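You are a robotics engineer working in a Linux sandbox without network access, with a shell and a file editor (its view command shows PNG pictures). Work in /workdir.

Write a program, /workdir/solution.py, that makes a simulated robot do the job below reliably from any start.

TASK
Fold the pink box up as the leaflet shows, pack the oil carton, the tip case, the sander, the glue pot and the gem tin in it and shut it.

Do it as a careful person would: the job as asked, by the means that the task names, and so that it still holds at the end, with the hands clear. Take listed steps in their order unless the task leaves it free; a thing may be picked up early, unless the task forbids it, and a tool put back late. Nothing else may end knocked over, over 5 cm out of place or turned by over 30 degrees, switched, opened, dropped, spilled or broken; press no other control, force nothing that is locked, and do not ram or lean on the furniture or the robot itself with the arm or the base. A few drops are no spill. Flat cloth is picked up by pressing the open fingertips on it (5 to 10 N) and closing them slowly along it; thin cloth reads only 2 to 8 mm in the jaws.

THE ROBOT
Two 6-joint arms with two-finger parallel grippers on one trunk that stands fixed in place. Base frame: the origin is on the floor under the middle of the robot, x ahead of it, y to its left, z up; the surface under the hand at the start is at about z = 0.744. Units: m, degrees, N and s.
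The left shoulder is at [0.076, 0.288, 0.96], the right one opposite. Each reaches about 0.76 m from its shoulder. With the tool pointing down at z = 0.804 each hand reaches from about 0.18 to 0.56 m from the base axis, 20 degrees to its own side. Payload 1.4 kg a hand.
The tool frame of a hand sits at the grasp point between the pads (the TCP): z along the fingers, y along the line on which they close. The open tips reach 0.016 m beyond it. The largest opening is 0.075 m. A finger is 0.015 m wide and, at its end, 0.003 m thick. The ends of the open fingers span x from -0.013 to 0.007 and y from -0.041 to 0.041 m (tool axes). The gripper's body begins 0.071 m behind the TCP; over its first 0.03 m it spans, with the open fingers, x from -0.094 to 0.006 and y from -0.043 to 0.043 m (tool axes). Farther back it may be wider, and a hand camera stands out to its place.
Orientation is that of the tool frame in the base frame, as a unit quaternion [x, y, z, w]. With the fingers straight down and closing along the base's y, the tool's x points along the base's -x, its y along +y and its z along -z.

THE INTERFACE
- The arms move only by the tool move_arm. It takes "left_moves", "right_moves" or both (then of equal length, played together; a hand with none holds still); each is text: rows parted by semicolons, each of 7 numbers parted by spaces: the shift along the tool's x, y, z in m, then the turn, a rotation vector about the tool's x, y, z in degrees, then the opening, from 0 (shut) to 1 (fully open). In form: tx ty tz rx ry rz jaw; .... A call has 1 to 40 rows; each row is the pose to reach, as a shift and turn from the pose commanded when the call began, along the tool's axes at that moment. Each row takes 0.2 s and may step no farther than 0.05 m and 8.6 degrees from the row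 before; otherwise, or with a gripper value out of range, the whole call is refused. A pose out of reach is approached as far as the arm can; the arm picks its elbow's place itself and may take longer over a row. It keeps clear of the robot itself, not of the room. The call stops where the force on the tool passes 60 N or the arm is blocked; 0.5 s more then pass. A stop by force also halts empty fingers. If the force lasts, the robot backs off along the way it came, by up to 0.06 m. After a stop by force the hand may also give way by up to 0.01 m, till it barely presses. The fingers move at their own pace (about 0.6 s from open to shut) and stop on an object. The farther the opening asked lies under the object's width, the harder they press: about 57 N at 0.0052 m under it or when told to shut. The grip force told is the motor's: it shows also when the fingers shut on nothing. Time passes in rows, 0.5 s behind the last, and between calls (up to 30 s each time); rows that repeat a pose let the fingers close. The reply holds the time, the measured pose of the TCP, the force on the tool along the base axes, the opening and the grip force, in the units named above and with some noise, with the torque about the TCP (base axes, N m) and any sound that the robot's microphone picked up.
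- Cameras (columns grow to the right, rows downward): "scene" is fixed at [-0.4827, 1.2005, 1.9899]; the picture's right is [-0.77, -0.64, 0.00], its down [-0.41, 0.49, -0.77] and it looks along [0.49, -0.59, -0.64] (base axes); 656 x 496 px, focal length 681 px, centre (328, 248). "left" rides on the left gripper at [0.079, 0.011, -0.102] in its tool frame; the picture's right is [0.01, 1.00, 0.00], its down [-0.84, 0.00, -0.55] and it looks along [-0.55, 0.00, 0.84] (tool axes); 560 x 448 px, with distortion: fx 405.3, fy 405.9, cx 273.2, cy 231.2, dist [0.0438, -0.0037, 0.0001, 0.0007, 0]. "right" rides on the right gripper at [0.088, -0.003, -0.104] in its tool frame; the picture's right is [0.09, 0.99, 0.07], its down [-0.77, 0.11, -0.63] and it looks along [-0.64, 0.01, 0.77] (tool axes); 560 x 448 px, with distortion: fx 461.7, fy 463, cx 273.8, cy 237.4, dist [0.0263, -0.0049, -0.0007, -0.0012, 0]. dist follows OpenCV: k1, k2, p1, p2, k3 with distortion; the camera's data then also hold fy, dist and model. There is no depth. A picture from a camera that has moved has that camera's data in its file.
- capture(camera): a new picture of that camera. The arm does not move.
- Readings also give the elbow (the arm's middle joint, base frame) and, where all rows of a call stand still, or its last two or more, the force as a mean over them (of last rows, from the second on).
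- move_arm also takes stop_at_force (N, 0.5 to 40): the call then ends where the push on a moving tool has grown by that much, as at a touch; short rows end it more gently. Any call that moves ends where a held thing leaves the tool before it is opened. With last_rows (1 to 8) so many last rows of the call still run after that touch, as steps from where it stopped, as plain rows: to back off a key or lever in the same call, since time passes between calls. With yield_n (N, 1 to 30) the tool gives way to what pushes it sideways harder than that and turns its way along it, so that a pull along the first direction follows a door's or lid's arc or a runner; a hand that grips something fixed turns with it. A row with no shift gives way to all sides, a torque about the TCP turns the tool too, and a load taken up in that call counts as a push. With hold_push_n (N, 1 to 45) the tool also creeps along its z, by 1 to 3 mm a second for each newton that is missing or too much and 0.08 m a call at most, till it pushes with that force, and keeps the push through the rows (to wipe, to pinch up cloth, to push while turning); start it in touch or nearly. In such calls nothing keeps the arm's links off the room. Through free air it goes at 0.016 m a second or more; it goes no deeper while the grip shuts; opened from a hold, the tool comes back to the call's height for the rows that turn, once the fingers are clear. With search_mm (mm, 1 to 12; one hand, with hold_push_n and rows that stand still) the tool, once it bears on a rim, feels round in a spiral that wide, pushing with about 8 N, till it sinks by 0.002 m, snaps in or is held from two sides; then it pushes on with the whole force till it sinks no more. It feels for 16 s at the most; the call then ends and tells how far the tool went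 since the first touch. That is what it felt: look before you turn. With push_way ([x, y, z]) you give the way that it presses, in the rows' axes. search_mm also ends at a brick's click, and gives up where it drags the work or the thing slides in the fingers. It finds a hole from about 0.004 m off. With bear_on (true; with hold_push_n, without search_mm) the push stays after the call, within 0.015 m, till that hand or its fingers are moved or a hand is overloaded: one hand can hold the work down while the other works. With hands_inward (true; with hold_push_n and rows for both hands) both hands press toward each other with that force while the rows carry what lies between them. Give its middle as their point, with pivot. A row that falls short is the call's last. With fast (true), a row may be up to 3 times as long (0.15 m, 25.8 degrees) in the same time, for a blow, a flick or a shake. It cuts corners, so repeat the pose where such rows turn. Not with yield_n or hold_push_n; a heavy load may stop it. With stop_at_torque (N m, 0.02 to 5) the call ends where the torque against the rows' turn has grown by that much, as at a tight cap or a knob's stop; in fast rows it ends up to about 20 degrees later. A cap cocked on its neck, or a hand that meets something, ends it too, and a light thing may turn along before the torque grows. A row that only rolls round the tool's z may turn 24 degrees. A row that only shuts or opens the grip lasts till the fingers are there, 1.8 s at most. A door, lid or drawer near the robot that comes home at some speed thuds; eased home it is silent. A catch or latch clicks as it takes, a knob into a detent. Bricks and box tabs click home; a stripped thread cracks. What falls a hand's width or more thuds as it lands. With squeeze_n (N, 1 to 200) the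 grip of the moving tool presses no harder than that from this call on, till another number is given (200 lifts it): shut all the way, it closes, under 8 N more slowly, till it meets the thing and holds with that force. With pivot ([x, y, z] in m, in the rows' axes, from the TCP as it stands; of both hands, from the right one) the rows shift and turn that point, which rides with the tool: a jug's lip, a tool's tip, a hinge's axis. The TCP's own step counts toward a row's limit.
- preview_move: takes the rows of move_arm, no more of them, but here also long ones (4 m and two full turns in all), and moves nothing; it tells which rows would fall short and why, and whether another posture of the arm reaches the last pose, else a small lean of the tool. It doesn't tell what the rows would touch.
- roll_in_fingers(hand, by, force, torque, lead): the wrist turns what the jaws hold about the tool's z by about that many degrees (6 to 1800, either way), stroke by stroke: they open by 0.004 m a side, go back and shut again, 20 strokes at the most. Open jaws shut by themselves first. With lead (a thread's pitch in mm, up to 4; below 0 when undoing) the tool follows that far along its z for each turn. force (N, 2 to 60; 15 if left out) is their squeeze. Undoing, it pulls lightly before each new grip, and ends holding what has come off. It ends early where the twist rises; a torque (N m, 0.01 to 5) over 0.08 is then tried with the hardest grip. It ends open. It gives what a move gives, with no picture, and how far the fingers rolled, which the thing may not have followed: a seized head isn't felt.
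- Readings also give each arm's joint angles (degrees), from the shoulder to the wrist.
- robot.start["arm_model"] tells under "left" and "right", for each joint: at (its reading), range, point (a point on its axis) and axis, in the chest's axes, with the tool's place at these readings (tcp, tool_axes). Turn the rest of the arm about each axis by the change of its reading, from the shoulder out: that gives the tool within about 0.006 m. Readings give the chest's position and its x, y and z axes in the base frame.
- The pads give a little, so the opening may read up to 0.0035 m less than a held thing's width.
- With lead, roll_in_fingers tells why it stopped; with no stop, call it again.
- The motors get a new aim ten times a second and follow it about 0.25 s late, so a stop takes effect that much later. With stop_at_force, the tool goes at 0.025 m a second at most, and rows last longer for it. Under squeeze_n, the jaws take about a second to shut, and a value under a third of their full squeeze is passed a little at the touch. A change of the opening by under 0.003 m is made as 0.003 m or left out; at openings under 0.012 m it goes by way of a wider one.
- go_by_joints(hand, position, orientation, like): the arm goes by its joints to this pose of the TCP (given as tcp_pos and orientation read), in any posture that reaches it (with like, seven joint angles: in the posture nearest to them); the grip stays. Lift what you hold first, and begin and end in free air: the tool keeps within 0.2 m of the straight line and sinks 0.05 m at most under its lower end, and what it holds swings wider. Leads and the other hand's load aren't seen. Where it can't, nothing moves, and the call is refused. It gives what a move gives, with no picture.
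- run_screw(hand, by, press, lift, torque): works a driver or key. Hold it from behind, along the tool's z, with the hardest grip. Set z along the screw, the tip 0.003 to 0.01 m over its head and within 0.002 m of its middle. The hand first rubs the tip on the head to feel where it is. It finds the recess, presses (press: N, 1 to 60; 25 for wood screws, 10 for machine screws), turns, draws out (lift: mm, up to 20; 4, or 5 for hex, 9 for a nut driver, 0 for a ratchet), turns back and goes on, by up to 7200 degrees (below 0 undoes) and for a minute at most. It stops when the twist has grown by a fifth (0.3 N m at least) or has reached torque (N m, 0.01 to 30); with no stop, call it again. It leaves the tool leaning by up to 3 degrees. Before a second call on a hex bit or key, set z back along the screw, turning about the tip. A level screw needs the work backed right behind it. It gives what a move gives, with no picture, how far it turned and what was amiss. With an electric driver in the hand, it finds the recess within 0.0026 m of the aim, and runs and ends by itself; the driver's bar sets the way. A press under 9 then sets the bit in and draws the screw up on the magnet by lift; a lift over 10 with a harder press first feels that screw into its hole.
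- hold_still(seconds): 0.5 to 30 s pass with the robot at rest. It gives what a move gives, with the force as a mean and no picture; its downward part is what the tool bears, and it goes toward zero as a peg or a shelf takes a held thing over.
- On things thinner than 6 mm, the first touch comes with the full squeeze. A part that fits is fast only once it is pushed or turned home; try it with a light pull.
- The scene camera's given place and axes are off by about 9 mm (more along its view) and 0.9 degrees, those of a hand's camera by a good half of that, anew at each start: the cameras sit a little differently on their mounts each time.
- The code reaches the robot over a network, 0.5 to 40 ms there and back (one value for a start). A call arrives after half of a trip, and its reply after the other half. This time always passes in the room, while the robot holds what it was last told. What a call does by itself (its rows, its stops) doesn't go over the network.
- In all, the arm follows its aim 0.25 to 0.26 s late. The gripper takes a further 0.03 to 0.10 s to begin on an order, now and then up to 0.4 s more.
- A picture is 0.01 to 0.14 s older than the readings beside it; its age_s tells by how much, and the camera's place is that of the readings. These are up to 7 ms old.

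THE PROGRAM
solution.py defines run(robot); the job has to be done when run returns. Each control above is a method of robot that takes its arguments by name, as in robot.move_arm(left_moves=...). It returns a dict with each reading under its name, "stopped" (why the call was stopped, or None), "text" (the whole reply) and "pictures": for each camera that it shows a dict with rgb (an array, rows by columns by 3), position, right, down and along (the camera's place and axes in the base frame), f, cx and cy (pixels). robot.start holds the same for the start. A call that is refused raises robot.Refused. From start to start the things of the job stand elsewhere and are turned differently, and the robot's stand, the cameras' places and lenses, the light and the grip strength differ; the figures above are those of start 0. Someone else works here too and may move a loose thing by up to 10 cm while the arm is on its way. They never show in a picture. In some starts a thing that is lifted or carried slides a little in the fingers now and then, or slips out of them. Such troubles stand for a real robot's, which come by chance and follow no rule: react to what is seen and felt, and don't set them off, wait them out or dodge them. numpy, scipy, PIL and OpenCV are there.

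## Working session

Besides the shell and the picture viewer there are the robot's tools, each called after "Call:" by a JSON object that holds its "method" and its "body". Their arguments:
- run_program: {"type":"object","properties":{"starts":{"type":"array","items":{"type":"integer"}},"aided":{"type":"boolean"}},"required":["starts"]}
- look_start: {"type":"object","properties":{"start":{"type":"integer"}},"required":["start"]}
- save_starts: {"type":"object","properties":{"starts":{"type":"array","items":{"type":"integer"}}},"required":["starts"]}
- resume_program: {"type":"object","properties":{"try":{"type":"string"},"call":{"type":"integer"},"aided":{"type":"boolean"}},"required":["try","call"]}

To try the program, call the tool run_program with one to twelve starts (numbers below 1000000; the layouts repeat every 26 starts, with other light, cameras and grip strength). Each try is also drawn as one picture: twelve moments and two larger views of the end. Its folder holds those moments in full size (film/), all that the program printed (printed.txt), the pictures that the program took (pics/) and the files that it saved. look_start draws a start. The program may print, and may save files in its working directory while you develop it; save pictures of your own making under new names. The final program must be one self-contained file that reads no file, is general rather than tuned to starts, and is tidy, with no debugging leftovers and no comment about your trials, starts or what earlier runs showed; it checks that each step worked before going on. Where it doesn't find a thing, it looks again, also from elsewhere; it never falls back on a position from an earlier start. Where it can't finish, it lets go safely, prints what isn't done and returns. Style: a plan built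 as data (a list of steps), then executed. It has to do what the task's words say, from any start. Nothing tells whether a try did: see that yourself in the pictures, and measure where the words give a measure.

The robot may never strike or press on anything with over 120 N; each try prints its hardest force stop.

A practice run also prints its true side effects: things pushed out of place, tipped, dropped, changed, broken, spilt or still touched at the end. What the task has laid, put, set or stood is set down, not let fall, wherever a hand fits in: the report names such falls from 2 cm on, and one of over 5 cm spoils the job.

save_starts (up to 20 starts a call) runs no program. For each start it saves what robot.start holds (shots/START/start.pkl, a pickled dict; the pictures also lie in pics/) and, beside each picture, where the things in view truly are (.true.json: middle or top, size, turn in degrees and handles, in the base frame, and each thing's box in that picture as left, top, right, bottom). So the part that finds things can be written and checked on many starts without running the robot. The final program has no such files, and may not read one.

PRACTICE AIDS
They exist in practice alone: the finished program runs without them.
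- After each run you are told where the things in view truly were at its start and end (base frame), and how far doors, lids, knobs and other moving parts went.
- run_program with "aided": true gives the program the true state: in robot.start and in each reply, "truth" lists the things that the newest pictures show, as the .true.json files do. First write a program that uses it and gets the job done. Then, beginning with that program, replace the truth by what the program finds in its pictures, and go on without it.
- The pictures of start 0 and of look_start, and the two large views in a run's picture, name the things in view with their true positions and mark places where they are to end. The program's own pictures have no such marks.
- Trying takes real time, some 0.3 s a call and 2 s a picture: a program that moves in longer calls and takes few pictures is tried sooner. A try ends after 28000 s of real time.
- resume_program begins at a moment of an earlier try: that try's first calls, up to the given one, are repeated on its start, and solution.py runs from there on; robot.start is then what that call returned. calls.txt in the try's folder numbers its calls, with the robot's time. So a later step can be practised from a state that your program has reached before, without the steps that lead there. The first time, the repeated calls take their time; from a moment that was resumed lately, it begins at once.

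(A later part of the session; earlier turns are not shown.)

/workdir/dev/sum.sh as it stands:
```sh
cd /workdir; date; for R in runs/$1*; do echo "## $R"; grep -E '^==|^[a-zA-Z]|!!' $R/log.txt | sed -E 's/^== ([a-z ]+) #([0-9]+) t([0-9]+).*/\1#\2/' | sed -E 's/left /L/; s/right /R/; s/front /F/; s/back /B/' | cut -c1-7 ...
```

Call:
{"method": "run_program", "body": {"starts": [34,35,42,39,33,45,28,32,38,50], "aided": true}}

```text
start 34: the program ran to its end; ended at 1510 s after 819 calls; force stops 0; side effects: none; picture: runs/123_start34/film.png
truly, at the start (base frame, m): pink box middle [0.391, 0.229, 0.749], turned -79.0 degrees; oil carton middle [0.375, 0.027, 0.765], turned -145.0 degrees; pink box inside top [0.392, 0.229, 0.75], turned -79.0 degrees; tip case middle [0.417, -0.021, 0.764], turned -160.0 degrees; sander middle [0.464, -0.09, 0.765], turned -126.0 degrees; glue pot middle [0.533, -0.086, 0.764], turned 135.0 degrees; gem tin middle [0.513, -0.15, 0.765], turned 76.0 degrees; pink box front wall middle [0.292, 0.21, 0.749], turned to -0.0 degrees (shut 90.0, open 0.0); pink box wall top middle [0.265, 0.205, 0.749], turned to -0.0 degrees (shut 90.0, open 0.0); pink box inner wall middle [0.238, 0.2, 0.749], turned to -0.0 degrees (shut 90.0, open 0.0); pink box right front ear middle [0.312, 0.092, 0.749], turned to -0.0 degrees (shut 90.0, open 0.0); pink box right side middle [0.413, 0.11, 0.749], turned to 0.0 degrees (shut 90.0, open 0.0); pink box left front ear middle [0.268, 0.328, 0.749], turned to -0.0 degrees (shut 90.0, open 0.0); pink box left side middle [0.368, 0.347, 0.749], turned to 0.0 degrees (shut 90.0, open 0.0); pink box back wall middle [0.49, 0.247, 0.749], turned to -0.0 degrees (shut 90.0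, open 0.0); pink box right back ear middle [0.511, 0.129, 0.749], turned to 0.0 degrees (shut 90.0, open 0.0)
truly, at the end (base frame, m): pink box middle [0.359, 0.185, 0.749], turned -15.0 degrees; pink box wall top middle [0.34, 0.114, 0.797], turned to 85.3 degrees (shut 90.0, open 0.0); pink box lid middle [0.361, 0.192, 0.796], turned to 93.3 degrees (shut 90.0, open 0.0); pink box lid flap middle [0.342, 0.122, 0.775], turned to 86.4 degrees (shut 90.0, open 0.0); pink box inner wall middle [0.341, 0.117, 0.774], turned to 93.8 degrees (shut 90.0, open 0.0); pink box front wall middle [0.339, 0.111, 0.773], turned to 89.4 degrees (shut 90.0, open 0.0); pink box left back ear middle [0.312, 0.274, 0.773], turned to 89.5 degrees (shut 90.0, open 0.0); pink box left lid wing middle [0.272, 0.213, 0.778], turned to 90.3 degrees (shut 90.0, open 0.0); pink box left side middle [0.266, 0.21, 0.773], turned to 90.9 degrees (shut 90.0, open 0.0); pink box back wall middle [0.379, 0.26, 0.773], turned to 87.4 degrees (shut 90.0, open 0.0); pink box right lid wing middle [0.448, 0.165, 0.778], turned to 94.0 degrees (shut 90.0, open 0.0); pink box right side middle [0.452, 0.159, 0.773], turned to 89.6 degrees (shut 90.0, open 0.0); kit goods board middle [0.466, -0.067, 0.752], turned 43.0 degrees
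truly, parts that move: pink box front wall turns from 90 (shut) to 0 (open) degrees: -0 at the start, -1.8 to 91.5 on the way, 89.4 at the end; pink box wall top turns from 90 (shut) to 0 (open) degrees: -0 at the start, -0 to 89.3 on the way, 85.3 at the end; pink box inner wall turns from 90 (shut) to 0 (open) degrees: -0 at the start, -0 to 114.2 on the way, 93.8 at the end; pink box right front ear turns from 90 (shut) to 0 (open) degrees: -0 at the start, -12.4 to 172 on the way, 89.6 at the end; pink box right side turns from 90 (shut) to 0 (open) degrees: 0 at the start, 0 to 146.5 on the way, 89.6 at the end; pink box left front ear turns from 90 (shut) to 0 (open) degrees: -0 at the start, -20.9 to 172 on the way, 89.6 at the end; pink box left side turns from 90 (shut) to 0 (open) degrees: 0 at the start, 0 to 143.7 on the way, 90.9 at the end; pink box back wall turns from 90 (shut) to 0 (open) degrees: -0 at the start, -1.4 to 90.6 on the way, 87.4 at the end

start 35: the program ran to its end; ended at 1951 s after 998 calls; force stops 0; side effects: none; picture: runs/123_start35/film.png
truly, at the start (base frame, m): pink box middle [0.435, 0.111, 0.733], turned -93.0 degrees; oil carton middle [0.59, -0.158, 0.75], turned 111.0 degrees; pink box inside top [0.436, 0.111, 0.734], turned -93.0 degrees; tip case middle [0.511, -0.152, 0.749], turned 88.0 degrees; sander middle [0.46, -0.131, 0.749], turned 105.0 degrees; glue pot middle [0.414, -0.155, 0.749], turned -68.0 degrees; gem tin middle [0.382, -0.063, 0.749], turned -90.0 degrees; pink box wall top middle [0.307, 0.118, 0.733], turned to -0.0 degrees (shut 90.0, open 0.0); pink box front wall middle [0.334, 0.117, 0.733], turned to -0.0 degrees (shut 90.0, open 0.0); pink box inner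 wall middle [0.28, 0.119, 0.733], turned to 0.0 degrees (shut 90.0, open 0.0); kit goods board middle [0.475, -0.141, 0.736], turned -111.0 degrees; pink box right front ear middle [0.326, -0.004, 0.733], turned to -0.0 degrees (shut 90.0, open 0.0); pink box left front ear middle [0.339, 0.237, 0.733], turned to -0.0 degrees (shut 90.0, open 0.0); pink box right side middle [0.428, -0.009, 0.733], turned to 0.0 degrees (shut 90.0, open 0.0); pink box left side middle [0.441, 0.232, 0.733], turned to 0.0 degrees (shut 90.0, open 0.0); pink box right back ear middle [0.528, -0.015, 0.733], turned to 0.0 degrees (shut 90.0, open 0.0)
truly, at the end (base frame, m): pink box middle [0.319, 0.109, 0.733], turned -16.0 degrees; oil carton middle [0.295, 0.141, 0.744], turned 165.0 degrees; pink box inside top [0.319, 0.111, 0.734], turned -16.0 degrees; tip case middle [0.367, 0.129, 0.743], turned 165.0 degrees; sander middle [0.274, 0.104, 0.743], turned 165.0 degrees; glue pot middle [0.369, 0.069, 0.743], turned 100.0 degrees; gem tin middle [0.334, 0.078, 0.743], turned 36.0 degrees; pink box wall top middle [0.299, 0.038, 0.781], turned to 86.2 degrees (shut 90.0, open 0.0); pink box inner wall middle [0.3, 0.042, 0.758], turned to 92.9 degrees (shut 90.0, open 0.0); pink box front wall middle [0.298, 0.035, 0.757], turned to 89.4 degrees (shut 90.0, open 0.0); pink box left front ear middle [0.234, 0.057, 0.757], turned to 89.6 degrees (shut 90.0, open 0.0); pink box lid flap middle [0.39, 0.362, 0.82], turned to -19.5 degrees (shut 90.0, open 0.0); pink box left side middle [0.226, 0.135, 0.757], turned to 90.0 degrees (shut 90.0, open 0.0); pink box left back ear middle [0.272, 0.199, 0.757], turned to 89.1 degrees (shut 90.0, open 0.0); pink box left lid wing middle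 [0.279, 0.303, 0.793], turned to 93.9 degrees (shut 90.0, open 0.0); pink box right side middle [0.412, 0.083, 0.757], turned to 90.0 degrees (shut 90.0, open 0.0)
truly, parts that move: pink box wall top turns from 90 (shut) to 0 (open) degrees: -0 at the start, -0 to 97.8 on the way, 86.2 at the end; pink box front wall turns from 90 (shut) to 0 (open) degrees: -0 at the start, -0.3 to 91.3 on the way, 89.4 at the end; pink box inner wall turns from 90 (shut) to 0 (open) degrees: 0 at the start, 0 to 121 on the way, 92.9 at the end; pink box right front ear turns from 90 (shut) to 0 (open) degrees: -0 at the start, -24.4 to 172 on the way, 89.6 at the end; pink box left front ear turns from 90 (shut) to 0 (open) degrees: -0 at the start, -27.7 to 172 on the way, 89.6 at the end; pink box right side turns from 90 (shut) to 0 (open) degrees: 0 at the start, 0 to 144.9 on the way, 90 at the end; pink box left side turns from 90 (shut) to 0 (open) degrees: 0 at the start, 0 to 146 on the way, 90 at the end; pink box right back ear turns from 90 (shut) to 0 (open) degrees: 0 at the start, -24.4 to 172 on the way, 88.8 at the end

start 42: the program ran to its end; ended at 1079 s after 741 calls; force stops 0; side effects: none; picture: runs/123_start42/film.png
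truly, at the start (base frame, m): pink box middle [0.443, 0.248, 0.735], turned -100.0 degrees; oil carton middle [0.475, 0.006, 0.753], turned 3.0 degrees; pink box inside top [0.445, 0.248, 0.737], turned -100.0 degrees; tip case middle [0.451, -0.056, 0.75], turned 158.0 degrees; sander middle [0.409, -0.113, 0.752], turned -175.0 degrees; glue pot middle [0.366, -0.218, 0.751], turned -100.0 degrees; gem tin middle [0.434, -0.16, 0.752], turned 41.0 degrees; pink box right front ear middle [0.321, 0.147, 0.735], turned to -0.0 degrees (shut 90.0, open 0.0); pink box right side middle [0.422, 0.129, 0.735], turned to 0.0 degrees (shut 90.0, open 0.0); pink box front wall middle [0.344, 0.266, 0.735], turned to -0.0 degrees (shut 90.0, open 0.0); pink box wall top middle [0.317, 0.27, 0.735], turned to -0.0 degrees (shut 90.0, open 0.0); pink box inner wall middle [0.29, 0.275, 0.735], turned to -0.0 degrees (shut 90.0, open 0.0); pink box right back ear middle [0.521, 0.112, 0.735], turned to 0.0 degrees (shut 90.0, open 0.0); pink box back wall middle [0.542, 0.231, 0.735], turned to -0.0 degrees (shut 90.0, open 0.0); pink box left front ear middle [0.363, 0.384, 0.735], turned to -0.0 degrees (shut 90.0, open 0.0); pink box left side middle [0.464, 0.367, 0.735], turned to 0.0 degrees (shut 90.0, open 0.0)
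truly, at the end (base frame, m): pink box middle [0.445, 0.192, 0.735], turned -79.0 degrees; oil carton middle [0.476, 0.005, 0.753], turned 2.0 degrees; pink box inside top [0.446, 0.193, 0.737], turned -79.0 degrees; tip case middle [0.451, -0.057, 0.75], turned 158.0 degrees; sander middle [0.409, -0.113, 0.752], turned -175.0 degrees; glue pot middle [0.366, -0.218, 0.751], turned -100.0 degrees; gem tin middle [0.434, -0.161, 0.752], turned 41.0 degrees; pink box inner wall middle [0.313, 0.167, 0.767], turned to 1.4 degrees (shut 90.0, open 0.0); pink box left front ear middle [0.363, 0.247, 0.761], turned to 96.7 degrees (shut 90.0, open 0.0); pink box right front ear middle [0.387, 0.11, 0.762], turned to 92.0 degrees (shut 90.0, open 0.0); pink box wall top middle [0.321, 0.169, 0.742], turned to 66.5 degrees (shut 90.0, open 0.0); pink box front wall middle [0.346, 0.173, 0.737], turned to 3.4 degrees (shut 90.0, open 0.0); pink box left side middle [0.426, 0.289, 0.759], turned to 86.7 degrees (shut 90.0, open 0.0); pink box right side middle [0.463, 0.095, 0.759], turned to 84.6 degrees (shut 90.0, open 0.0); pink box left back ear middle [0.503, 0.276, 0.761], turned to 91.2 degrees (shut 90.0, open 0.0); pink box right back ear middle [0.529, 0.135, 0.762], turned to 92.1 degrees (shut 90.0, open 0.0)
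truly, parts that move: pink box right front ear turns from 90 (shut) to 0 (open) degrees: -0 at the start, -18 to 172 on the way, 92 at the end; pink box right side turns from 90 (shut) to 0 (open) degrees: 0 at the start, 0 to 142.6 on the way, 84.6 at the end; pink box front wall turns from 90 (shut) to 0 (open) degrees: -0 at the start, -34.7 to 91 on the way, 3.4 at the end; pink box wall top turns from 90 (shut) to 0 (open) degrees: -0 at the start, -0 to 157.6 on the way, 66.5 at the end; pink box inner wall turns from 90 (shut) to 0 (open) degrees: -0 at the start, -2.5 to 13.8 on the way, 1.4 at the end; pink box right back ear turns from 90 (shut) to 0 (open) degrees: 0 at the start, -18 to 172 on the way, 92.1 at the end; pink box back wall turns from 90 (shut) to 0 (open) degrees: -0 at the start, -1.4 to 1.8 on the way, 0 at the end; pink box left front ear turns from 90 (shut) to 0 (open) degrees: -0 at the start, -27.9 to 172 on the way, 96.7 at the end

start 39: the program ran to its end; ended at 420 s after 285 calls; force stops 0; side effects: none; picture: runs/123_start39/film.png
truly, at the start (base frame, m): pink box middle [0.435, 0.23, 0.75], turned -12.0 degrees; oil carton middle [0.592, -0.161, 0.766], turned 64.0 degrees; pink box inside top [0.435, 0.232, 0.751], turned -12.0 degrees; tip case middle [0.533, -0.151, 0.765], turned 48.0 degrees; sander middle [0.501, -0.097, 0.766], turned 57.0 degrees; glue pot middle [0.429, -0.122, 0.766], turned -1.0 degrees; gem tin middle [0.426, -0.069, 0.766], turned 41.0 degrees; pink box left front ear middle [0.296, 0.154, 0.75], turned to -0.0 degrees (shut 90.0, open 0.0); pink box left side middle [0.317, 0.255, 0.75], turned to -0.0 degrees (shut 90.0, open 0.0); pink box front wall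 middle [0.415, 0.132, 0.75], turned to -0.0 degrees (shut 90.0, open 0.0); pink box wall top middle [0.409, 0.105, 0.75], turned to -0.0 degrees (shut 90.0, open 0.0); pink box inner wall middle [0.404, 0.079, 0.75], turned to -0.0 degrees (shut 90.0, open 0.0); pink box left back ear middle [0.337, 0.353, 0.75], turned to 0.0 degrees (shut 90.0, open 0.0); pink box back wall middle [0.455, 0.329, 0.75], turned to -0.0 degrees (shut 90.0, open 0.0); pink box right front ear middle [0.533, 0.106, 0.75], turned to -0.0 degrees (shut 90.0, open 0.0); pink box right side middle [0.553, 0.206, 0.75], turned to 0.0 degrees (shut 90.0, open 0.0)
truly, at the end (base frame, m): pink box middle [0.407, 0.182, 0.75], turned -107.0 degrees; oil carton middle [0.592, -0.161, 0.766], turned 64.0 degrees; pink box inside top [0.409, 0.181, 0.751], turned -107.0 degrees; tip case middle [0.533, -0.151, 0.765], turned 48.0 degrees; sander middle [0.501, -0.097, 0.766], turned 57.0 degrees; glue pot middle [0.429, -0.122, 0.766], turned -1.0 degrees; gem tin middle [0.426, -0.069, 0.766], turned 41.0 degrees; pink box right side middle [0.38, 0.091, 0.774], turned to 94.7 degrees (shut 90.0, open 0.0); pink box right front ear middle [0.32, 0.139, 0.771], turned to 94.1 degrees (shut 90.0, open 0.0); pink box left front ear middle [0.339, 0.31, 0.773], turned to -8.6 degrees (shut 90.0, open 0.0); pink box wall top middle [0.285, 0.218, 0.75], turned to -0.0 degrees (shut 90.0, open 0.0); pink box front wall middle [0.311, 0.211, 0.75], turned to 0.0 degrees (shut 90.0, open 0.0); pink box inner wall middle [0.259, 0.226, 0.75], turned to -0.0 degrees (shut 90.0, open 0.0); pink box left side middle [0.436, 0.276, 0.774], turned to 84.7 degrees (shut 90.0, open 0.0); pink box right back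 ear middle [0.475, 0.06, 0.774], turned to -5.1 degrees (shut 90.0, open 0.0); pink box back wall middle [0.504, 0.153, 0.75], turned to 0.0 degrees (shut 90.0, open 0.0)
truly, parts that move: pink box left front ear turns from 90 (shut) to 0 (open) degrees: -0 at the start, -8.7 to -0 on the way, -8.6 at the end; pink box left side turns from 90 (shut) to 0 (open) degrees: -0 at the start, -0 to 143.9 on the way, 84.7 at the end; pink box front wall turns from 90 (shut) to 0 (open) degrees: -0 at the start, -0 to 0.1 on the way, 0 at the end; pink box wall top turns from 90 (shut) to 0 (open) degrees: -0 at the start, -0 to -0 on the way, -0 at the end; pink box inner wall turns from 90 (shut) to 0 (open) degrees: -0 at the start, -0 to -0 on the way, -0 at the end; pink box left back ear turns from 90 (shut) to 0 (open) degrees: 0 at the start, -21.6 to 0 on the way, -8.6 at the end; pink box back wall turns from 90 (shut) to 0 (open) degrees: -0 at the start, -0.3 to 0.1 on the way, 0 at the end; pink box right front ear turns from 90 (shut) to 0 (open) degrees: -0 at the start, -17.3 to 96.2 on the way, 94.1 at the end

start 33: the program ran to its end; ended at 2195 s after 1012 calls; force stops 0; side effects: none; picture: runs/123_start33/film.png
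truly, at the start (base frame, m): pink box middle [0.393, 0.118, 0.743], turned -94.0 degrees; oil carton middle [0.419, -0.286, 0.761], turned 7.0 degrees; pink box inside top [0.395, 0.118, 0.745], turned -94.0 degrees; tip case middle [0.385, -0.242, 0.76], turned 12.0 degrees; sander middle [0.383, -0.169, 0.76], turned -157.0 degrees; glue pot middle [0.345, -0.136, 0.76], turned 142.0 degrees; gem tin middle [0.349, -0.086, 0.76], turned -23.0 degrees; kit goods board middle [0.37, -0.194, 0.746], turned -163.0 degrees; pink box right front ear middle [0.282, 0.005, 0.743], turned to -0.0 degrees (shut 90.0, open 0.0); pink box wall top middle [0.265, 0.127, 0.743], turned to -0.0 degrees (shut 90.0, open 0.0); pink box front wall middle [0.293, 0.125, 0.743], turned to -0.0 degrees (shut 90.0, open 0.0); pink box inner wall middle [0.238, 0.129, 0.743], turned to -0.0 degrees (shut 90.0, open 0.0); pink box right side middle [0.384, -0.002, 0.743], turned to 0.0 degrees (shut 90.0, open 0.0); pink box right back ear middle [0.484, -0.01, 0.743], turned to 0.0 degrees (shut 90.0, open 0.0); pink box left front ear middle [0.3, 0.246, 0.743], turned to -0.0 degrees (shut 90.0, open 0.0); pink box back wall middle [0.494, 0.11, 0.743], turned to -0.0 degrees (shut 90.0, open 0.0)
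truly, at the end (base frame, m): pink box middle [0.34, 0.081, 0.743], turned -17.0 degrees; oil carton middle [0.391, 0.087, 0.754], turned 162.0 degrees; pink box inside top [0.341, 0.082, 0.745], turned -17.0 degrees; tip case middle [0.298, 0.062, 0.753], turned 164.0 degrees; sander middle [0.318, 0.112, 0.754], turned -15.0 degrees; glue pot middle [0.395, 0.016, 0.753], turned 23.0 degrees; gem tin middle [0.367, 0.035, 0.753], turned 139.0 degrees; pink box lid flap middle [0.358, 0.14, 0.937], turned to -6.4 degrees (shut 90.0, open 0.0); pink box right lid wing middle [0.449, 0.118, 0.847], turned to 87.7 degrees (shut 90.0, open 0.0); pink box left lid wing middle [0.272, 0.172, 0.847], turned to 90.5 degrees (shut 90.0, open 0.0); pink box lid middle [0.365, 0.163, 0.849], turned to 55.6 degrees (shut 90.0, open 0.0); pink box wall top middle [0.318, 0.01, 0.792], turned to 78.7 degrees (shut 90.0, open 0.0); pink box right side middle [0.433, 0.052, 0.767], turned to 89.2 degrees (shut 90.0, open 0.0); pink box inner wall middle [0.32, 0.014, 0.769], turned to 100.3 degrees (shut 90.0, open 0.0); pink box right back ear middle [0.429, 0.131, 0.768], turned to 88.2 degrees (shut 90.0, open 0.0); pink box front wall middle [0.317, 0.007, 0.767], turned to 89.5 degrees (shut 90.0, open 0.0)
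truly, parts that move: pink box right front ear turns from 90 (shut) to 0 (open) degrees: -0 at the start, -20.5 to 172 on the way, 89.6 at the end; pink box wall top turns from 90 (shut) to 0 (open) degrees: -0 at the start, -0 to 96.5 on the way, 78.7 at the end; pink box front wall turns from 90 (shut) to 0 (open) degrees: -0 at the start, -4 to 90.6 on the way, 89.5 at the end; pink box inner wall turns from 90 (shut) to 0 (open) degrees: -0 at the start, -1.4 to 120.5 on the way, 100.3 at the end; pink box right side turns from 90 (shut) to 0 (open) degrees: 0 at the start, 0 to 143.5 on the way, 89.2 at the end; pink box right back ear turns from 90 (shut) to 0 (open) degrees: 0 at the start, -20.5 to 172 on the way, 88.2 at the end; pink box left front ear turns from 90 (shut) to 0 (open) degrees: -0 at the start, -27.9 to 172 on the way, 89.6 at the end; pink box back wall turns from 90 (shut) to 0 (open) degrees: -0 at the start, -0.9 to 90.6 on the way, 84.9 at the end

start 45: the program ran to its end; ended at 1633 s after 941 calls; force stops 0; side effects: none; picture: runs/123_start45/film.png
truly, at the start (base frame, m): pink box middle [0.429, 0.233, 0.75], turned -97.0 degrees; oil carton middle [0.347, -0.2, 0.767], turned -154.0 degrees; pink box inside top [0.43, 0.233, 0.752], turned -97.0 degrees; tip case middle [0.357, -0.143, 0.765], turned -156.0 degrees; sander middle [0.335, -0.08, 0.767], turned -149.0 degrees; glue pot middle [0.322, 0.02, 0.765], turned -42.0 degrees; gem tin middle [0.31, -0.029, 0.766], turned -172.0 degrees; pink box front wall middle [0.329, 0.246, 0.75], turned to -0.0 degrees (shut 90.0, open 0.0); pink box right front ear middle [0.312, 0.126, 0.75], turned to -0.0 degrees (shut 90.0, open 0.0); pink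 box wall top middle [0.302, 0.249, 0.75], turned to -0.0 degrees (shut 90.0, open 0.0); pink box inner wall middle [0.275, 0.253, 0.75], turned to 0.0 degrees (shut 90.0, open 0.0); pink box right side middle [0.413, 0.113, 0.75], turned to 0.0 degrees (shut 90.0, open 0.0); kit goods board middle [0.336, -0.085, 0.753], turned -172.0 degrees; pink box left front ear middle [0.342, 0.365, 0.75], turned to -0.0 degrees (shut 90.0, open 0.0); pink box back wall middle [0.529, 0.22, 0.75], turned to -0.0 degrees (shut 90.0, open 0.0); pink box right back ear middle [0.513, 0.101, 0.75], turned to 0.0 degrees (shut 90.0, open 0.0)
truly, at the end (base frame, m): pink box middle [0.323, 0.19, 0.75], turned -19.0 degrees; pink box wall top middle [0.299, 0.121, 0.799], turned to 79.2 degrees (shut 90.0, open 0.0); pink box lid middle [0.326, 0.197, 0.799], turned to 92.5 degrees (shut 90.0, open 0.0); pink box lid flap middle [0.302, 0.129, 0.779], turned to 87.1 degrees (shut 90.0, open 0.0); pink box inner wall middle [0.3, 0.124, 0.776], turned to 99.8 degrees (shut 90.0, open 0.0); pink box front wall middle [0.298, 0.118, 0.775], turned to 89.5 degrees (shut 90.0, open 0.0); pink box left lid wing middle [0.238, 0.224, 0.78], turned to 91.8 degrees (shut 90.0, open 0.0); pink box left side middle [0.232, 0.222, 0.775], turned to 90.4 degrees (shut 90.0, open 0.0); pink box back wall middle [0.349, 0.264, 0.775], turned to 87.4 degrees (shut 90.0, open 0.0); pink box right lid wing middle [0.411, 0.164, 0.78], turned to 91.6 degrees (shut 90.0, open 0.0); pink box right side middle [0.415, 0.158, 0.775], turned to 89.2 degrees (shut 90.0, open 0.0); kit goods board middle [0.339, -0.085, 0.753], turned -172.0 degrees
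truly, parts that move: pink box front wall turns from 90 (shut) to 0 (open) degrees: -0 at the start, -0.5 to 91.3 on the way, 89.5 at the end; pink box right front ear turns from 90 (shut) to 0 (open) degrees: -0 at the start, -14.3 to 172 on the way, 89.6 at the end; pink box wall top turns from 90 (shut) to 0 (open) degrees: -0 at the start, -0 to 97.9 on the way, 79.2 at the end; pink box inner wall turns from 90 (shut) to 0 (open) degrees: 0 at the start, 0 to 110.7 on the way, 99.8 at the end; pink box right side turns from 90 (shut) to 0 (open) degrees: 0 at the start, 0 to 141.4 on the way, 89.2 at the end; pink box left front ear turns from 90 (shut) to 0 (open) degrees: -0 at the start, -16.5 to 172 on the way, 89.6 at the end; pink box back wall turns from 90 (shut) to 0 (open) degrees: -0 at the start, -0.9 to 90.7 on the way, 87.4 at the end; pink box right back ear turns from 90 (shut) to 0 (open) degrees: 0 at the start, -14.3 to 172 on the way, 89.3 at the end

start 28: the program did not end by itself; ended at 35 s after 43 calls; force stops 0; side effects: none; picture: runs/123_start28/film.png
truly, at the start (base frame, m): pink box middle [0.451, 0.2, 0.741], turned -82.0 degrees; oil carton middle [0.339, -0.073, 0.757], turned -93.0 degrees; pink box inside top [0.452, 0.2, 0.742], turned -82.0 degrees; tip case middle [0.419, -0.074, 0.756], turned -98.0 degrees; sander middle [0.466, -0.109, 0.757], turned 50.0 degrees; glue pot middle [0.517, -0.117, 0.757], turned -18.0 degrees; gem tin middle [0.552, -0.155, 0.757], turned -85.0 degrees; pink box inner wall middle [0.297, 0.179, 0.741], turned to -0.0 degrees (shut 90.0, open 0.0); pink box wall top middle [0.324, 0.183, 0.741], turned to -0.0 degrees (shut 90.0, open 0.0); pink box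 right front ear middle [0.365, 0.067, 0.741], turned to -0.0 degrees (shut 90.0, open 0.0); pink box front wall middle [0.351, 0.187, 0.741], turned to -0.0 degrees (shut 90.0, open 0.0); pink box right side middle [0.467, 0.08, 0.741], turned to 0.0 degrees (shut 90.0, open 0.0); pink box left front ear middle [0.333, 0.306, 0.741], turned to -0.0 degrees (shut 90.0, open 0.0); pink box left side middle [0.435, 0.32, 0.741], turned to 0.0 degrees (shut 90.0, open 0.0); kit goods board middle [0.461, -0.094, 0.744], turned 76.0 degrees; pink box right back ear middle [0.566, 0.094, 0.741], turned to 0.0 degrees (shut 90.0, open 0.0)
truly, at the end (base frame, m): pink box middle [0.451, 0.2, 0.741], turned -82.0 degrees; oil carton middle [0.339, -0.073, 0.757], turned -93.0 degrees; pink box inside top [0.452, 0.2, 0.742], turned -82.0 degrees; tip case middle [0.419, -0.074, 0.756], turned -98.0 degrees; sander middle [0.466, -0.109, 0.757], turned 50.0 degrees; glue pot middle [0.517, -0.117, 0.757], turned -18.0 degrees; gem tin middle [0.552, -0.155, 0.757], turned -85.0 degrees; pink box right front ear middle [0.365, 0.067, 0.741], turned to -0.0 degrees (shut 90.0, open 0.0); pink box right side middle [0.467, 0.08, 0.741], turned to 0.0 degrees (shut 90.0, open 0.0); pink box left side middle [0.435, 0.32, 0.741], turned to 0.0 degrees (shut 90.0, open 0.0); pink box front wall middle [0.351, 0.187, 0.741], turned to -0.0 degrees (shut 90.0, open 0.0); pink box wall top middle [0.324, 0.183, 0.741], turned to -0.0 degrees (shut 90.0, open 0.0); pink box left front ear middle [0.333, 0.306, 0.741], turned to -0.0 degrees (shut 90.0, open 0.0); pink box inner wall middle [0.297, 0.179, 0.741], turned to -0.0 degrees (shut 90.0, open 0.0); pink box left back ear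 middle [0.534, 0.333, 0.741], turned to 0.0 degrees (shut 90.0, open 0.0); pink box right back ear middle [0.566, 0.094, 0.741], turned to 0.0 degrees (shut 90.0, open 0.0)
truly, parts that move: pink box inner wall turns from 90 (shut) to 0 (open) degrees: -0 at the start, -0 to -0 on the way, -0 at the end; pink box wall top turns from 90 (shut) to 0 (open) degrees: -0 at the start, -0 to -0 on the way, -0 at the end; pink box right front ear turns from 90 (shut) to 0 (open) degrees: -0 at the start, -0 to -0 on the way, -0 at the end; pink box front wall turns from 90 (shut) to 0 (open) degrees: -0 at the start, -0 to -0 on the way, -0 at the end; pink box right side turns from 90 (shut) to 0 (open) degrees: 0 at the start, 0 to 0 on the way, 0 at the end; pink box left front ear turns from 90 (shut) to 0 (open) degrees: -0 at the start, -0 to -0 on the way, -0 at the end; pink box left side turns from 90 (shut) to 0 (open) degrees: 0 at the start, 0 to 0 on the way, 0 at the end; pink box right back ear turns from 90 (shut) to 0 (open) degrees: 0 at the start, 0 to 0 on the way, 0 at the end

start 32: the program ran to its end; ended at 1278 s after 713 calls; force stops 0; side effects: none; picture: runs/123_start32/film.png
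truly, at the start (base frame, m): pink box middle [0.398, 0.118, 0.749], turned -105.0 degrees; oil carton middle [0.387, -0.199, 0.767], turned -55.0 degrees; pink box inside top [0.4, 0.118, 0.751], turned -105.0 degrees; tip case middle [0.44, -0.146, 0.766], turned -24.0 degrees; sander middle [0.358, -0.243, 0.767], turned -49.0 degrees; glue pot middle [0.333, -0.284, 0.766], turned 0.0 degrees; kit goods board middle [0.363, -0.219, 0.753], turned -51.0 degrees; pink box right front ear middle [0.267, 0.029, 0.749], turned to -0.0 degrees (shut 90.0, open 0.0); pink box right side middle [0.366, 0.002, 0.749], turned to 0.0 degrees (shut 90.0, open 0.0); pink box front wall middle [0.301, 0.145, 0.749], turned to -0.0 degrees (shut 90.0, open 0.0); pink box wall top middle [0.275, 0.152, 0.749], turned to -0.0 degrees (shut 90.0, open 0.0); pink box inner wall middle [0.249, 0.16, 0.749], turned to 0.0 degrees (shut 90.0, open 0.0); pink box right back ear middle [0.463, -0.025, 0.749], turned to 0.0 degrees (shut 90.0, open 0.0); pink box back wall middle [0.495, 0.091, 0.749], turned to -0.0 degrees (shut 90.0, open 0.0); pink t-shirt middle [0.634, -0.318, 0.792], its own corners (two of the hem, then the upper outer ends) [[0.54, -0.319, 0.751], [0.645, -0.3, 0.75], [0.544, -0.441, 0.76], [0.569, -0.253, 0.749]], the middle of its top edge [0.741, -0.357, 0.753], 12% lying open; pink box left front ear middle [0.332, 0.262, 0.749], turned to -0.0 degrees (shut 90.0, open 0.0)
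truly, at the end (base frame, m): pink box middle [0.348, 0.076, 0.749], turned -19.0 degrees; pink box wall top middle [0.324, 0.007, 0.798], turned to 80.8 degrees (shut 90.0, open 0.0); pink box lid flap middle [0.326, 0.015, 0.777], turned to 86.8 degrees (shut 90.0, open 0.0); pink box inner wall middle [0.325, 0.01, 0.775], turned to 98.3 degrees (shut 90.0, open 0.0); pink box front wall middle [0.322, 0.004, 0.774], turned to 89.5 degrees (shut 90.0, open 0.0); pink box lid middle [0.35, 0.083, 0.797], turned to 92.9 degrees (shut 90.0, open 0.0); pink box left back ear middle [0.307, 0.169, 0.774], turned to 89.4 degrees (shut 90.0, open 0.0); pink box left lid wing middle [0.263, 0.111, 0.779], turned to 92.0 degrees (shut 90.0, open 0.0); pink box back wall middle [0.374, 0.149, 0.774], turned to 87.4 degrees (shut 90.0, open 0.0); pink box left side middle [0.257, 0.108, 0.774], turned to 89.7 degrees (shut 90.0, open 0.0); pink box right lid wing middle [0.435, 0.05, 0.779], turned to 92.7 degrees (shut 90.0, open 0.0); pink box right side middle [0.439, 0.044, 0.774], turned to 90.1 degrees (shut 90.0, open 0.0); kit goods board middle [0.362, -0.22, 0.753], turned -51.0 degrees; leaflet middle [0.621, 0.472, 0.881], turned -86.0 degrees
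truly, parts that move: pink box right front ear turns from 90 (shut) to 0 (open) degrees: -0 at the start, -22.5 to 172 on the way, 89.6 at the end; pink box right side turns from 90 (shut) to 0 (open) degrees: 0 at the start, 0 to 144.2 on the way, 90.1 at the end; pink box front wall turns from 90 (shut) to 0 (open) degrees: -0 at the start, -0 to 91.1 on the way, 89.5 at the end; pink box wall top turns from 90 (shut) to 0 (open) degrees: -0 at the start, -0 to 98 on the way, 80.8 at the end; pink box inner wall turns from 90 (shut) to 0 (open) degrees: 0 at the start, 0 to 118.3 on the way, 98.3 at the end; pink box right back ear turns from 90 (shut) to 0 (open) degrees: 0 at the start, -22.5 to 172 on the way, 89.4 at the end; pink box back wall turns from 90 (shut) to 0 (open) degrees: -0 at the start, -0.7 to 90.6 on the way, 87.4 at the end; pink box left front ear turns from 90 (shut) to 0 (open) degrees: -0 at the start, -27.9 to 172 on the way, 89.6 at the end

start 38: the program did not end by itself; ended at 56 s after 60 calls; force stops 0; side effects: none; picture: runs/123_start38/film.png
truly, at the start (base frame, m): pink box middle [0.446, 0.083, 0.738], turned -95.0 degrees; oil carton middle [0.59, -0.176, 0.754], turned -69.0 degrees; pink box inside top [0.447, 0.083, 0.739], turned -95.0 degrees; tip case middle [0.539, -0.201, 0.753], turned -83.0 degrees; sander middle [0.47, -0.169, 0.754], turned -65.0 degrees; glue pot middle [0.375, -0.158, 0.754], turned 157.0 degrees; gem tin middle [0.417, -0.234, 0.755], turned -136.0 degrees; pink box wall top middle [0.318, 0.094, 0.738], turned to -0.0 degrees (shut 90.0, open 0.0); pink box front wall middle [0.345, 0.091, 0.738], turned to -0.0 degrees (shut 90.0, open 0.0); pink box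 inner wall middle [0.291, 0.096, 0.738], turned to -0.0 degrees (shut 90.0, open 0.0); pink box right front ear middle [0.334, -0.029, 0.738], turned to -0.0 degrees (shut 90.0, open 0.0); pink box left front ear middle [0.353, 0.212, 0.738], turned to -0.0 degrees (shut 90.0, open 0.0); pink box right side middle [0.436, -0.037, 0.738], turned to 0.0 degrees (shut 90.0, open 0.0); kit goods board middle [0.487, -0.193, 0.741], turned -88.0 degrees; pink box left side middle [0.455, 0.204, 0.738], turned to 0.0 degrees (shut 90.0, open 0.0); pink box back wall middle [0.546, 0.075, 0.738], turned to -0.0 degrees (shut 90.0, open 0.0)
truly, at the end (base frame, m): pink box middle [0.446, 0.081, 0.738], turned -94.0 degrees; oil carton middle [0.59, -0.176, 0.754], turned -69.0 degrees; pink box inside top [0.448, 0.08, 0.739], turned -94.0 degrees; tip case middle [0.539, -0.201, 0.753], turned -83.0 degrees; sander middle [0.47, -0.169, 0.754], turned -65.0 degrees; glue pot middle [0.375, -0.158, 0.754], turned 157.0 degrees; gem tin middle [0.417, -0.234, 0.755], turned -136.0 degrees; pink box front wall middle [0.346, 0.088, 0.738], turned to 0.0 degrees (shut 90.0, open 0.0); pink box wall top middle [0.318, 0.09, 0.738], turned to -0.0 degrees (shut 90.0, open 0.0); pink box right side middle [0.437, -0.037, 0.748], turned to 25.3 degrees (shut 90.0, open 0.0); pink box inner wall middle [0.291, 0.092, 0.738], turned to -0.0 degrees (shut 90.0, open 0.0); pink box right front ear middle [0.335, -0.03, 0.748], turned to 0.0 degrees (shut 90.0, open 0.0); pink box left front ear middle [0.353, 0.208, 0.738], turned to 0.0 degrees (shut 90.0, open 0.0); kit goods board middle [0.487, -0.193, 0.741], turned -88.0 degrees; pink box left side middle [0.455, 0.201,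 0.738], turned to 0.0 degrees (shut 90.0, open 0.0); pink box right back ear middle [0.537, -0.045, 0.748], turned to 0.0 degrees (shut 90.0, open 0.0)
truly, parts that move: pink box wall top turns from 90 (shut) to 0 (open) degrees: -0 at the start, -0 to -0 on the way, -0 at the end; pink box front wall turns from 90 (shut) to 0 (open) degrees: -0 at the start, -0 to -0 on the way, 0 at the end; pink box inner wall turns from 90 (shut) to 0 (open) degrees: -0 at the start, -0 to -0 on the way, -0 at the end; pink box right front ear turns from 90 (shut) to 0 (open) degrees: -0 at the start, -0 to -0 on the way, 0 at the end; pink box left front ear turns from 90 (shut) to 0 (open) degrees: -0 at the start, -0 to -0 on the way, 0 at the end; pink box right side turns from 90 (shut) to 0 (open) degrees: 0 at the start, 0 to 25.3 on the way, 25.3 at the end; pink box left side turns from 90 (shut) to 0 (open) degrees: 0 at the start, 0 to 0 on the way, 0 at the end; pink box back wall turns from 90 (shut) to 0 (open) degrees: -0 at the start, -0 to -0 on the way, 0 at the end

start 50: the program ran to its end; ended at 1242 s after 742 calls; force stops 0; side effects: none; picture: runs/123_start50/film.png
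truly, at the start (base frame, m): pink box middle [0.48, 0.114, 0.736], turned -12.0 degrees; oil carton middle [0.548, -0.192, 0.754], turned -83.0 degrees; pink box inside top [0.48, 0.116, 0.738], turned -12.0 degrees; tip case middle [0.491, -0.188, 0.753], turned -94.0 degrees; sander middle [0.412, -0.202, 0.753], turned 72.0 degrees; glue pot middle [0.654, -0.244, 0.753], turned -99.0 degrees; gem tin middle [0.6, -0.213, 0.752], turned 163.0 degrees; pink box left front ear middle [0.34, 0.04, 0.736], turned to -0.0 degrees (shut 90.0, open 0.0); pink box left side middle [0.362, 0.14, 0.736], turned to 0.0 degrees (shut 90.0, open 0.0); pink box front wall middle [0.458, 0.015, 0.736], turned to -0.0 degrees (shut 90.0, open 0.0); pink box wall top middle [0.452, -0.011, 0.736], turned to -0.0 degrees (shut 90.0, open 0.0); pink box left back ear middle [0.384, 0.238, 0.736], turned to 0.0 degrees (shut 90.0, open 0.0); pink box inner wall middle [0.447, -0.038, 0.736], turned to -0.0 degrees (shut 90.0, open 0.0); pink box back wall middle [0.502, 0.212, 0.736], turned to -0.0 degrees (shut 90.0, open 0.0); pink box right front ear middle [0.576, -0.012, 0.736], turned to -0.0 degrees (shut 90.0, open 0.0); pink box left lid wing middle [0.415, 0.332, 0.736], turned to 0.0 degrees (shut 90.0, open 0.0)
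truly, at the end (base frame, m): pink box middle [0.405, 0.095, 0.736], turned -21.0 degrees; pink box inside top [0.406, 0.097, 0.738], turned -21.0 degrees; pink box wall top middle [0.38, 0.027, 0.785], turned to 78.7 degrees (shut 90.0, open 0.0); pink box lid middle [0.408, 0.102, 0.784], turned to 92.9 degrees (shut 90.0, open 0.0); pink box left back ear middle [0.366, 0.189, 0.761], turned to 89.4 degrees (shut 90.0, open 0.0); pink box lid flap middle [0.383, 0.034, 0.764], turned to 86.8 degrees (shut 90.0, open 0.0); pink box inner wall middle [0.381, 0.03, 0.762], turned to 100.3 degrees (shut 90.0, open 0.0); pink box front wall middle [0.379, 0.023, 0.761], turned to 89.5 degrees (shut 90.0, open 0.0); pink box left lid wing middle [0.322, 0.131, 0.766], turned to 93.9 degrees (shut 90.0, open 0.0); pink box back wall middle [0.433, 0.168, 0.761], turned to 87.4 degrees (shut 90.0, open 0.0); pink box left side middle [0.315, 0.129, 0.761], turned to 89.6 degrees (shut 90.0, open 0.0); pink box right lid wing middle [0.492, 0.068, 0.766], turned to 94.7 degrees (shut 90.0, open 0.0); pink box right side middle [0.496, 0.062, 0.761], turned to 90.2 degrees (shut 90.0, open 0.0); kit goods board middle [0.534, -0.203, 0.74], turned 81.0 degrees
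truly, parts that move: pink box left front ear turns from 90 (shut) to 0 (open) degrees: -0 at the start, -26.6 to 172 on the way, 89.6 at the end; pink box left side turns from 90 (shut) to 0 (open) degrees: 0 at the start, 0 to 145.7 on the way, 89.6 at the end; pink box front wall turns from 90 (shut) to 0 (open) degrees: -0 at the start, -0.6 to 90.9 on the way, 89.5 at the end; pink box wall top turns from 90 (shut) to 0 (open) degrees: -0 at the start, -0 to 98.7 on the way, 78.7 at the end; pink box left back ear turns from 90 (shut) to 0 (open) degrees: 0 at the start, -26.6 to 172 on the way, 89.4 at the end; pink box inner wall turns from 90 (shut) to 0 (open) degrees: -0 at the start, -0 to 121.8 on the way, 100.3 at the end; pink box back wall turns from 90 (shut) to 0 (open) degrees: -0 at the start, -1.3 to 90.6 on the way, 87.4 at the end; pink box right front ear turns from 90 (shut) to 0 (open) degrees: -0 at the start, -18 to 172 on the way, 89.6 at the end
```

```bash
cd /workdir && bash dev/sum.sh 123 900
```

```text
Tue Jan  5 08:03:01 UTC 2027
## runs/123_start28
blank#0;Lside and Rside#41;

## runs/123_start32
blank#0;Lside and Rside#41;RFear#130;RBear#166;LFear#200;LBear#232;Fwall#264;!! 340 heard: click, click;Bwall#348;!! 416 the Lforearm leant on something, up to 5 N;Lwing#424;Rwing#485;flap#531;oil carton#547;tip case#572;sander#592;glue pot#612;gem tin#633;lid#653;end#713;

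## runs/123_start33
blank#0;Lside and Rside#41;RFear#138;RBear#187;LFear#220;LBear#252;Fwall#284;!! 378 heard: click, click;Bwall#386;Lwing#450;!! 504 stopped in row 12 (Lhand): the held thing left the tool; the comma;Rwing#514;flap#575;oil carton#591;tip case#627;tip case: the tip case is not to be seen from close by;sander#673;glue pot#696;gem tin#720;lid#743;GAVE UP lid;end#1012;

## runs/123_start34
blank#0;Lside and Rside#41;RFear#153;RBear#200;LFear#232;LBear#280;Fwall#312;!! 388 heard: click, click;Bwall#397;Lwing#446;!! 498 the Rforearm leant on something, up to 6 N;!! 499 the Rforearm leant on something, up to 6 N;Rwing#505;!! 557 stopped in row 17 (Rhand): the held thing Lthe tool; the commanded;flap#567;oil carton#600;tip case#652;sander#679;glue pot#704;gem tin#724;gem tin: the gem tin is not where it was;lid#761;end#819;

## runs/123_start35
blank#0;Lside and Rside#41;RFear#190;RBear#224;LFear#258;LBear#290;Fwall#322;!! 389 heard: click, click;Bwall#397;!! 462 the Lforearm leant on something, up to 4 N;Lwing#470;!! 524 stopped in row 8 (Lhand): the held thing left the tool; the comman;!! 525 stopped in row 10 (Lhand): the held thing left the tool; the comma;Rwing#535;!! 589 stopped in row 20 (Rhand): the held thing Lthe tool; the commanded;flap#599;oil carton#616;tip case#790;sander#790;glue pot#790;gem tin#790;lid#790;lid: the box is not to be made out;2 lid: the hands find no room;GAVE UP lid;end#998;

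## runs/123_start38
blank#0;Lside and Rside#41;

## runs/123_start39
blank#0;Lside and Rside#41;RFear#144;GAVE UP RFear;end#285;

## runs/123_start42
blank#0;Lside and Rside#41;RFear#140;RBear#188;LFear#222;LBear#270;Fwall#302;!! 442 stopped in row 6 (Rhand): the held thing Lthe tool; the commanded ;!! 635 stopped in row 3 (Rhand): the held thing Lthe tool; the commanded ;!! 638 Rhand out of reach, approached as far as the arm can: row 1 (row 1;Fwall: a pose was out of reach;!! 693 stopped in row 10 (Rhand): the held thing Lthe tool; the commanded;Fwall: the hands find no room;GAVE UP Fwall;end#741;

## runs/123_start45
blank#0;Lside and Rside#41;RFear#187;!! 210 Lhand out of reach, approached as far as the arm can: row 9 (row 9;RFear: a pose was out of reach;!! 216 Rhand out of reach, approached as far as the arm can: row 1 (row 1;RBear#293;LFear#327;LBear#359;Fwall#391;!! 468 heard: click, click;Bwall#476;Lwing#525;Rwing#587;flap#649;oil carton#665;tip case#750;sander#794;glue pot#837;gem tin#859;lid#881;end#941;

## runs/123_start50
blank#0;Lside and Rside#41;RFear#144;RBear#177;LFear#210;LBear#242;Fwall#274;!! 348 heard: click, click;Bwall#356;Lwing#411;Rwing#474;!! 528 the Lforearm leant on something, up to 5 N;!! 529 the Lforearm leant on something, up to 5 N;flap#535;oil carton#551;tip case#587;sander#622;glue pot#642;gem tin#705;lid#705;end#742;
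```

```bash
cd /workdir && wc -l src/* && bash dev/sum.sh 123 220 | head -80
```

```text
    66 src/a_head.py
   113 src/b_arm.py
   206 src/c_rig.py
   140 src/d_box.py
   156 src/e_plan.py
   107 src/f_view.py
   181 src/g_eyes.py
   199 src/h_find.py
   222 src/i_strokes.py
   137 src/j_job.py
   323 src/k_fold.py
   151 src/l_pack.py
   100 src/m_shut.py
    46 src/z_run.py
  2147 total
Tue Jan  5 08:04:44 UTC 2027
## runs/123_start28
blank#0;Lside and Rside#41;

## runs/123_start32
blank#0;Lside and Rside#41;RFear#130;RBear#166;LFear#200;LBear#232;Fwall#264;!! 340 heard: click, click;Bwall#348;!! 416 the Lforearm leant on something, up to 5 N;Lwing#424;Rwing#485;flap#531;oil carton#547;tip case#572

## runs/123_start33
blank#0;Lside and Rside#41;RFear#138;RBear#187;LFear#220;LBear#252;Fwall#284;!! 378 heard: click, click;Bwall#386;Lwing#450;!! 504 stopped in row 12 (Lhand): the held thing left the tool; the comma;Rwing#514;flap#575;oil

## runs/123_start34
blank#0;Lside and Rside#41;RFear#153;RBear#200;LFear#232;LBear#280;Fwall#312;!! 388 heard: click, click;Bwall#397;Lwing#446;!! 498 the Rforearm leant on something, up to 6 N;!! 499 the Rforearm leant on something, up to 

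## runs/123_start35
blank#0;Lside and Rside#41;RFear#190;RBear#224;LFear#258;LBear#290;Fwall#322;!! 389 heard: click, click;Bwall#397;!! 462 the Lforearm leant on something, up to 4 N;Lwing#470;!! 524 stopped in row 8 (Lhand): the held thin

## runs/123_start38
blank#0;Lside and Rside#41;

## runs/123_start39
blank#0;Lside and Rside#41;RFear#144;GAVE UP RFear;end#285;

## runs/123_start42
blank#0;Lside and Rside#41;RFear#140;RBear#188;LFear#222;LBear#270;Fwall#302;!! 442 stopped in row 6 (Rhand): the held thing Lthe tool; the commanded ;!! 635 stopped in row 3 (Rhand): the held thing Lthe tool; the comman

## runs/123_start45
blank#0;Lside and Rside#41;RFear#187;!! 210 Lhand out of reach, approached as far as the arm can: row 9 (row 9;RFear: a pose was out of reach;!! 216 Rhand out of reach, approached as far as the arm can: row 1 (row 1;RBea

## runs/123_start50
blank#0;Lside and Rside#41;RFear#144;RBear#177;LFear#210;LBear#242;Fwall#274;!! 348 heard: click, click;Bwall#356;Lwing#411;Rwing#474;!! 528 the Lforearm leant on something, up to 5 N;!! 529 the Lforearm leant on somethi
```

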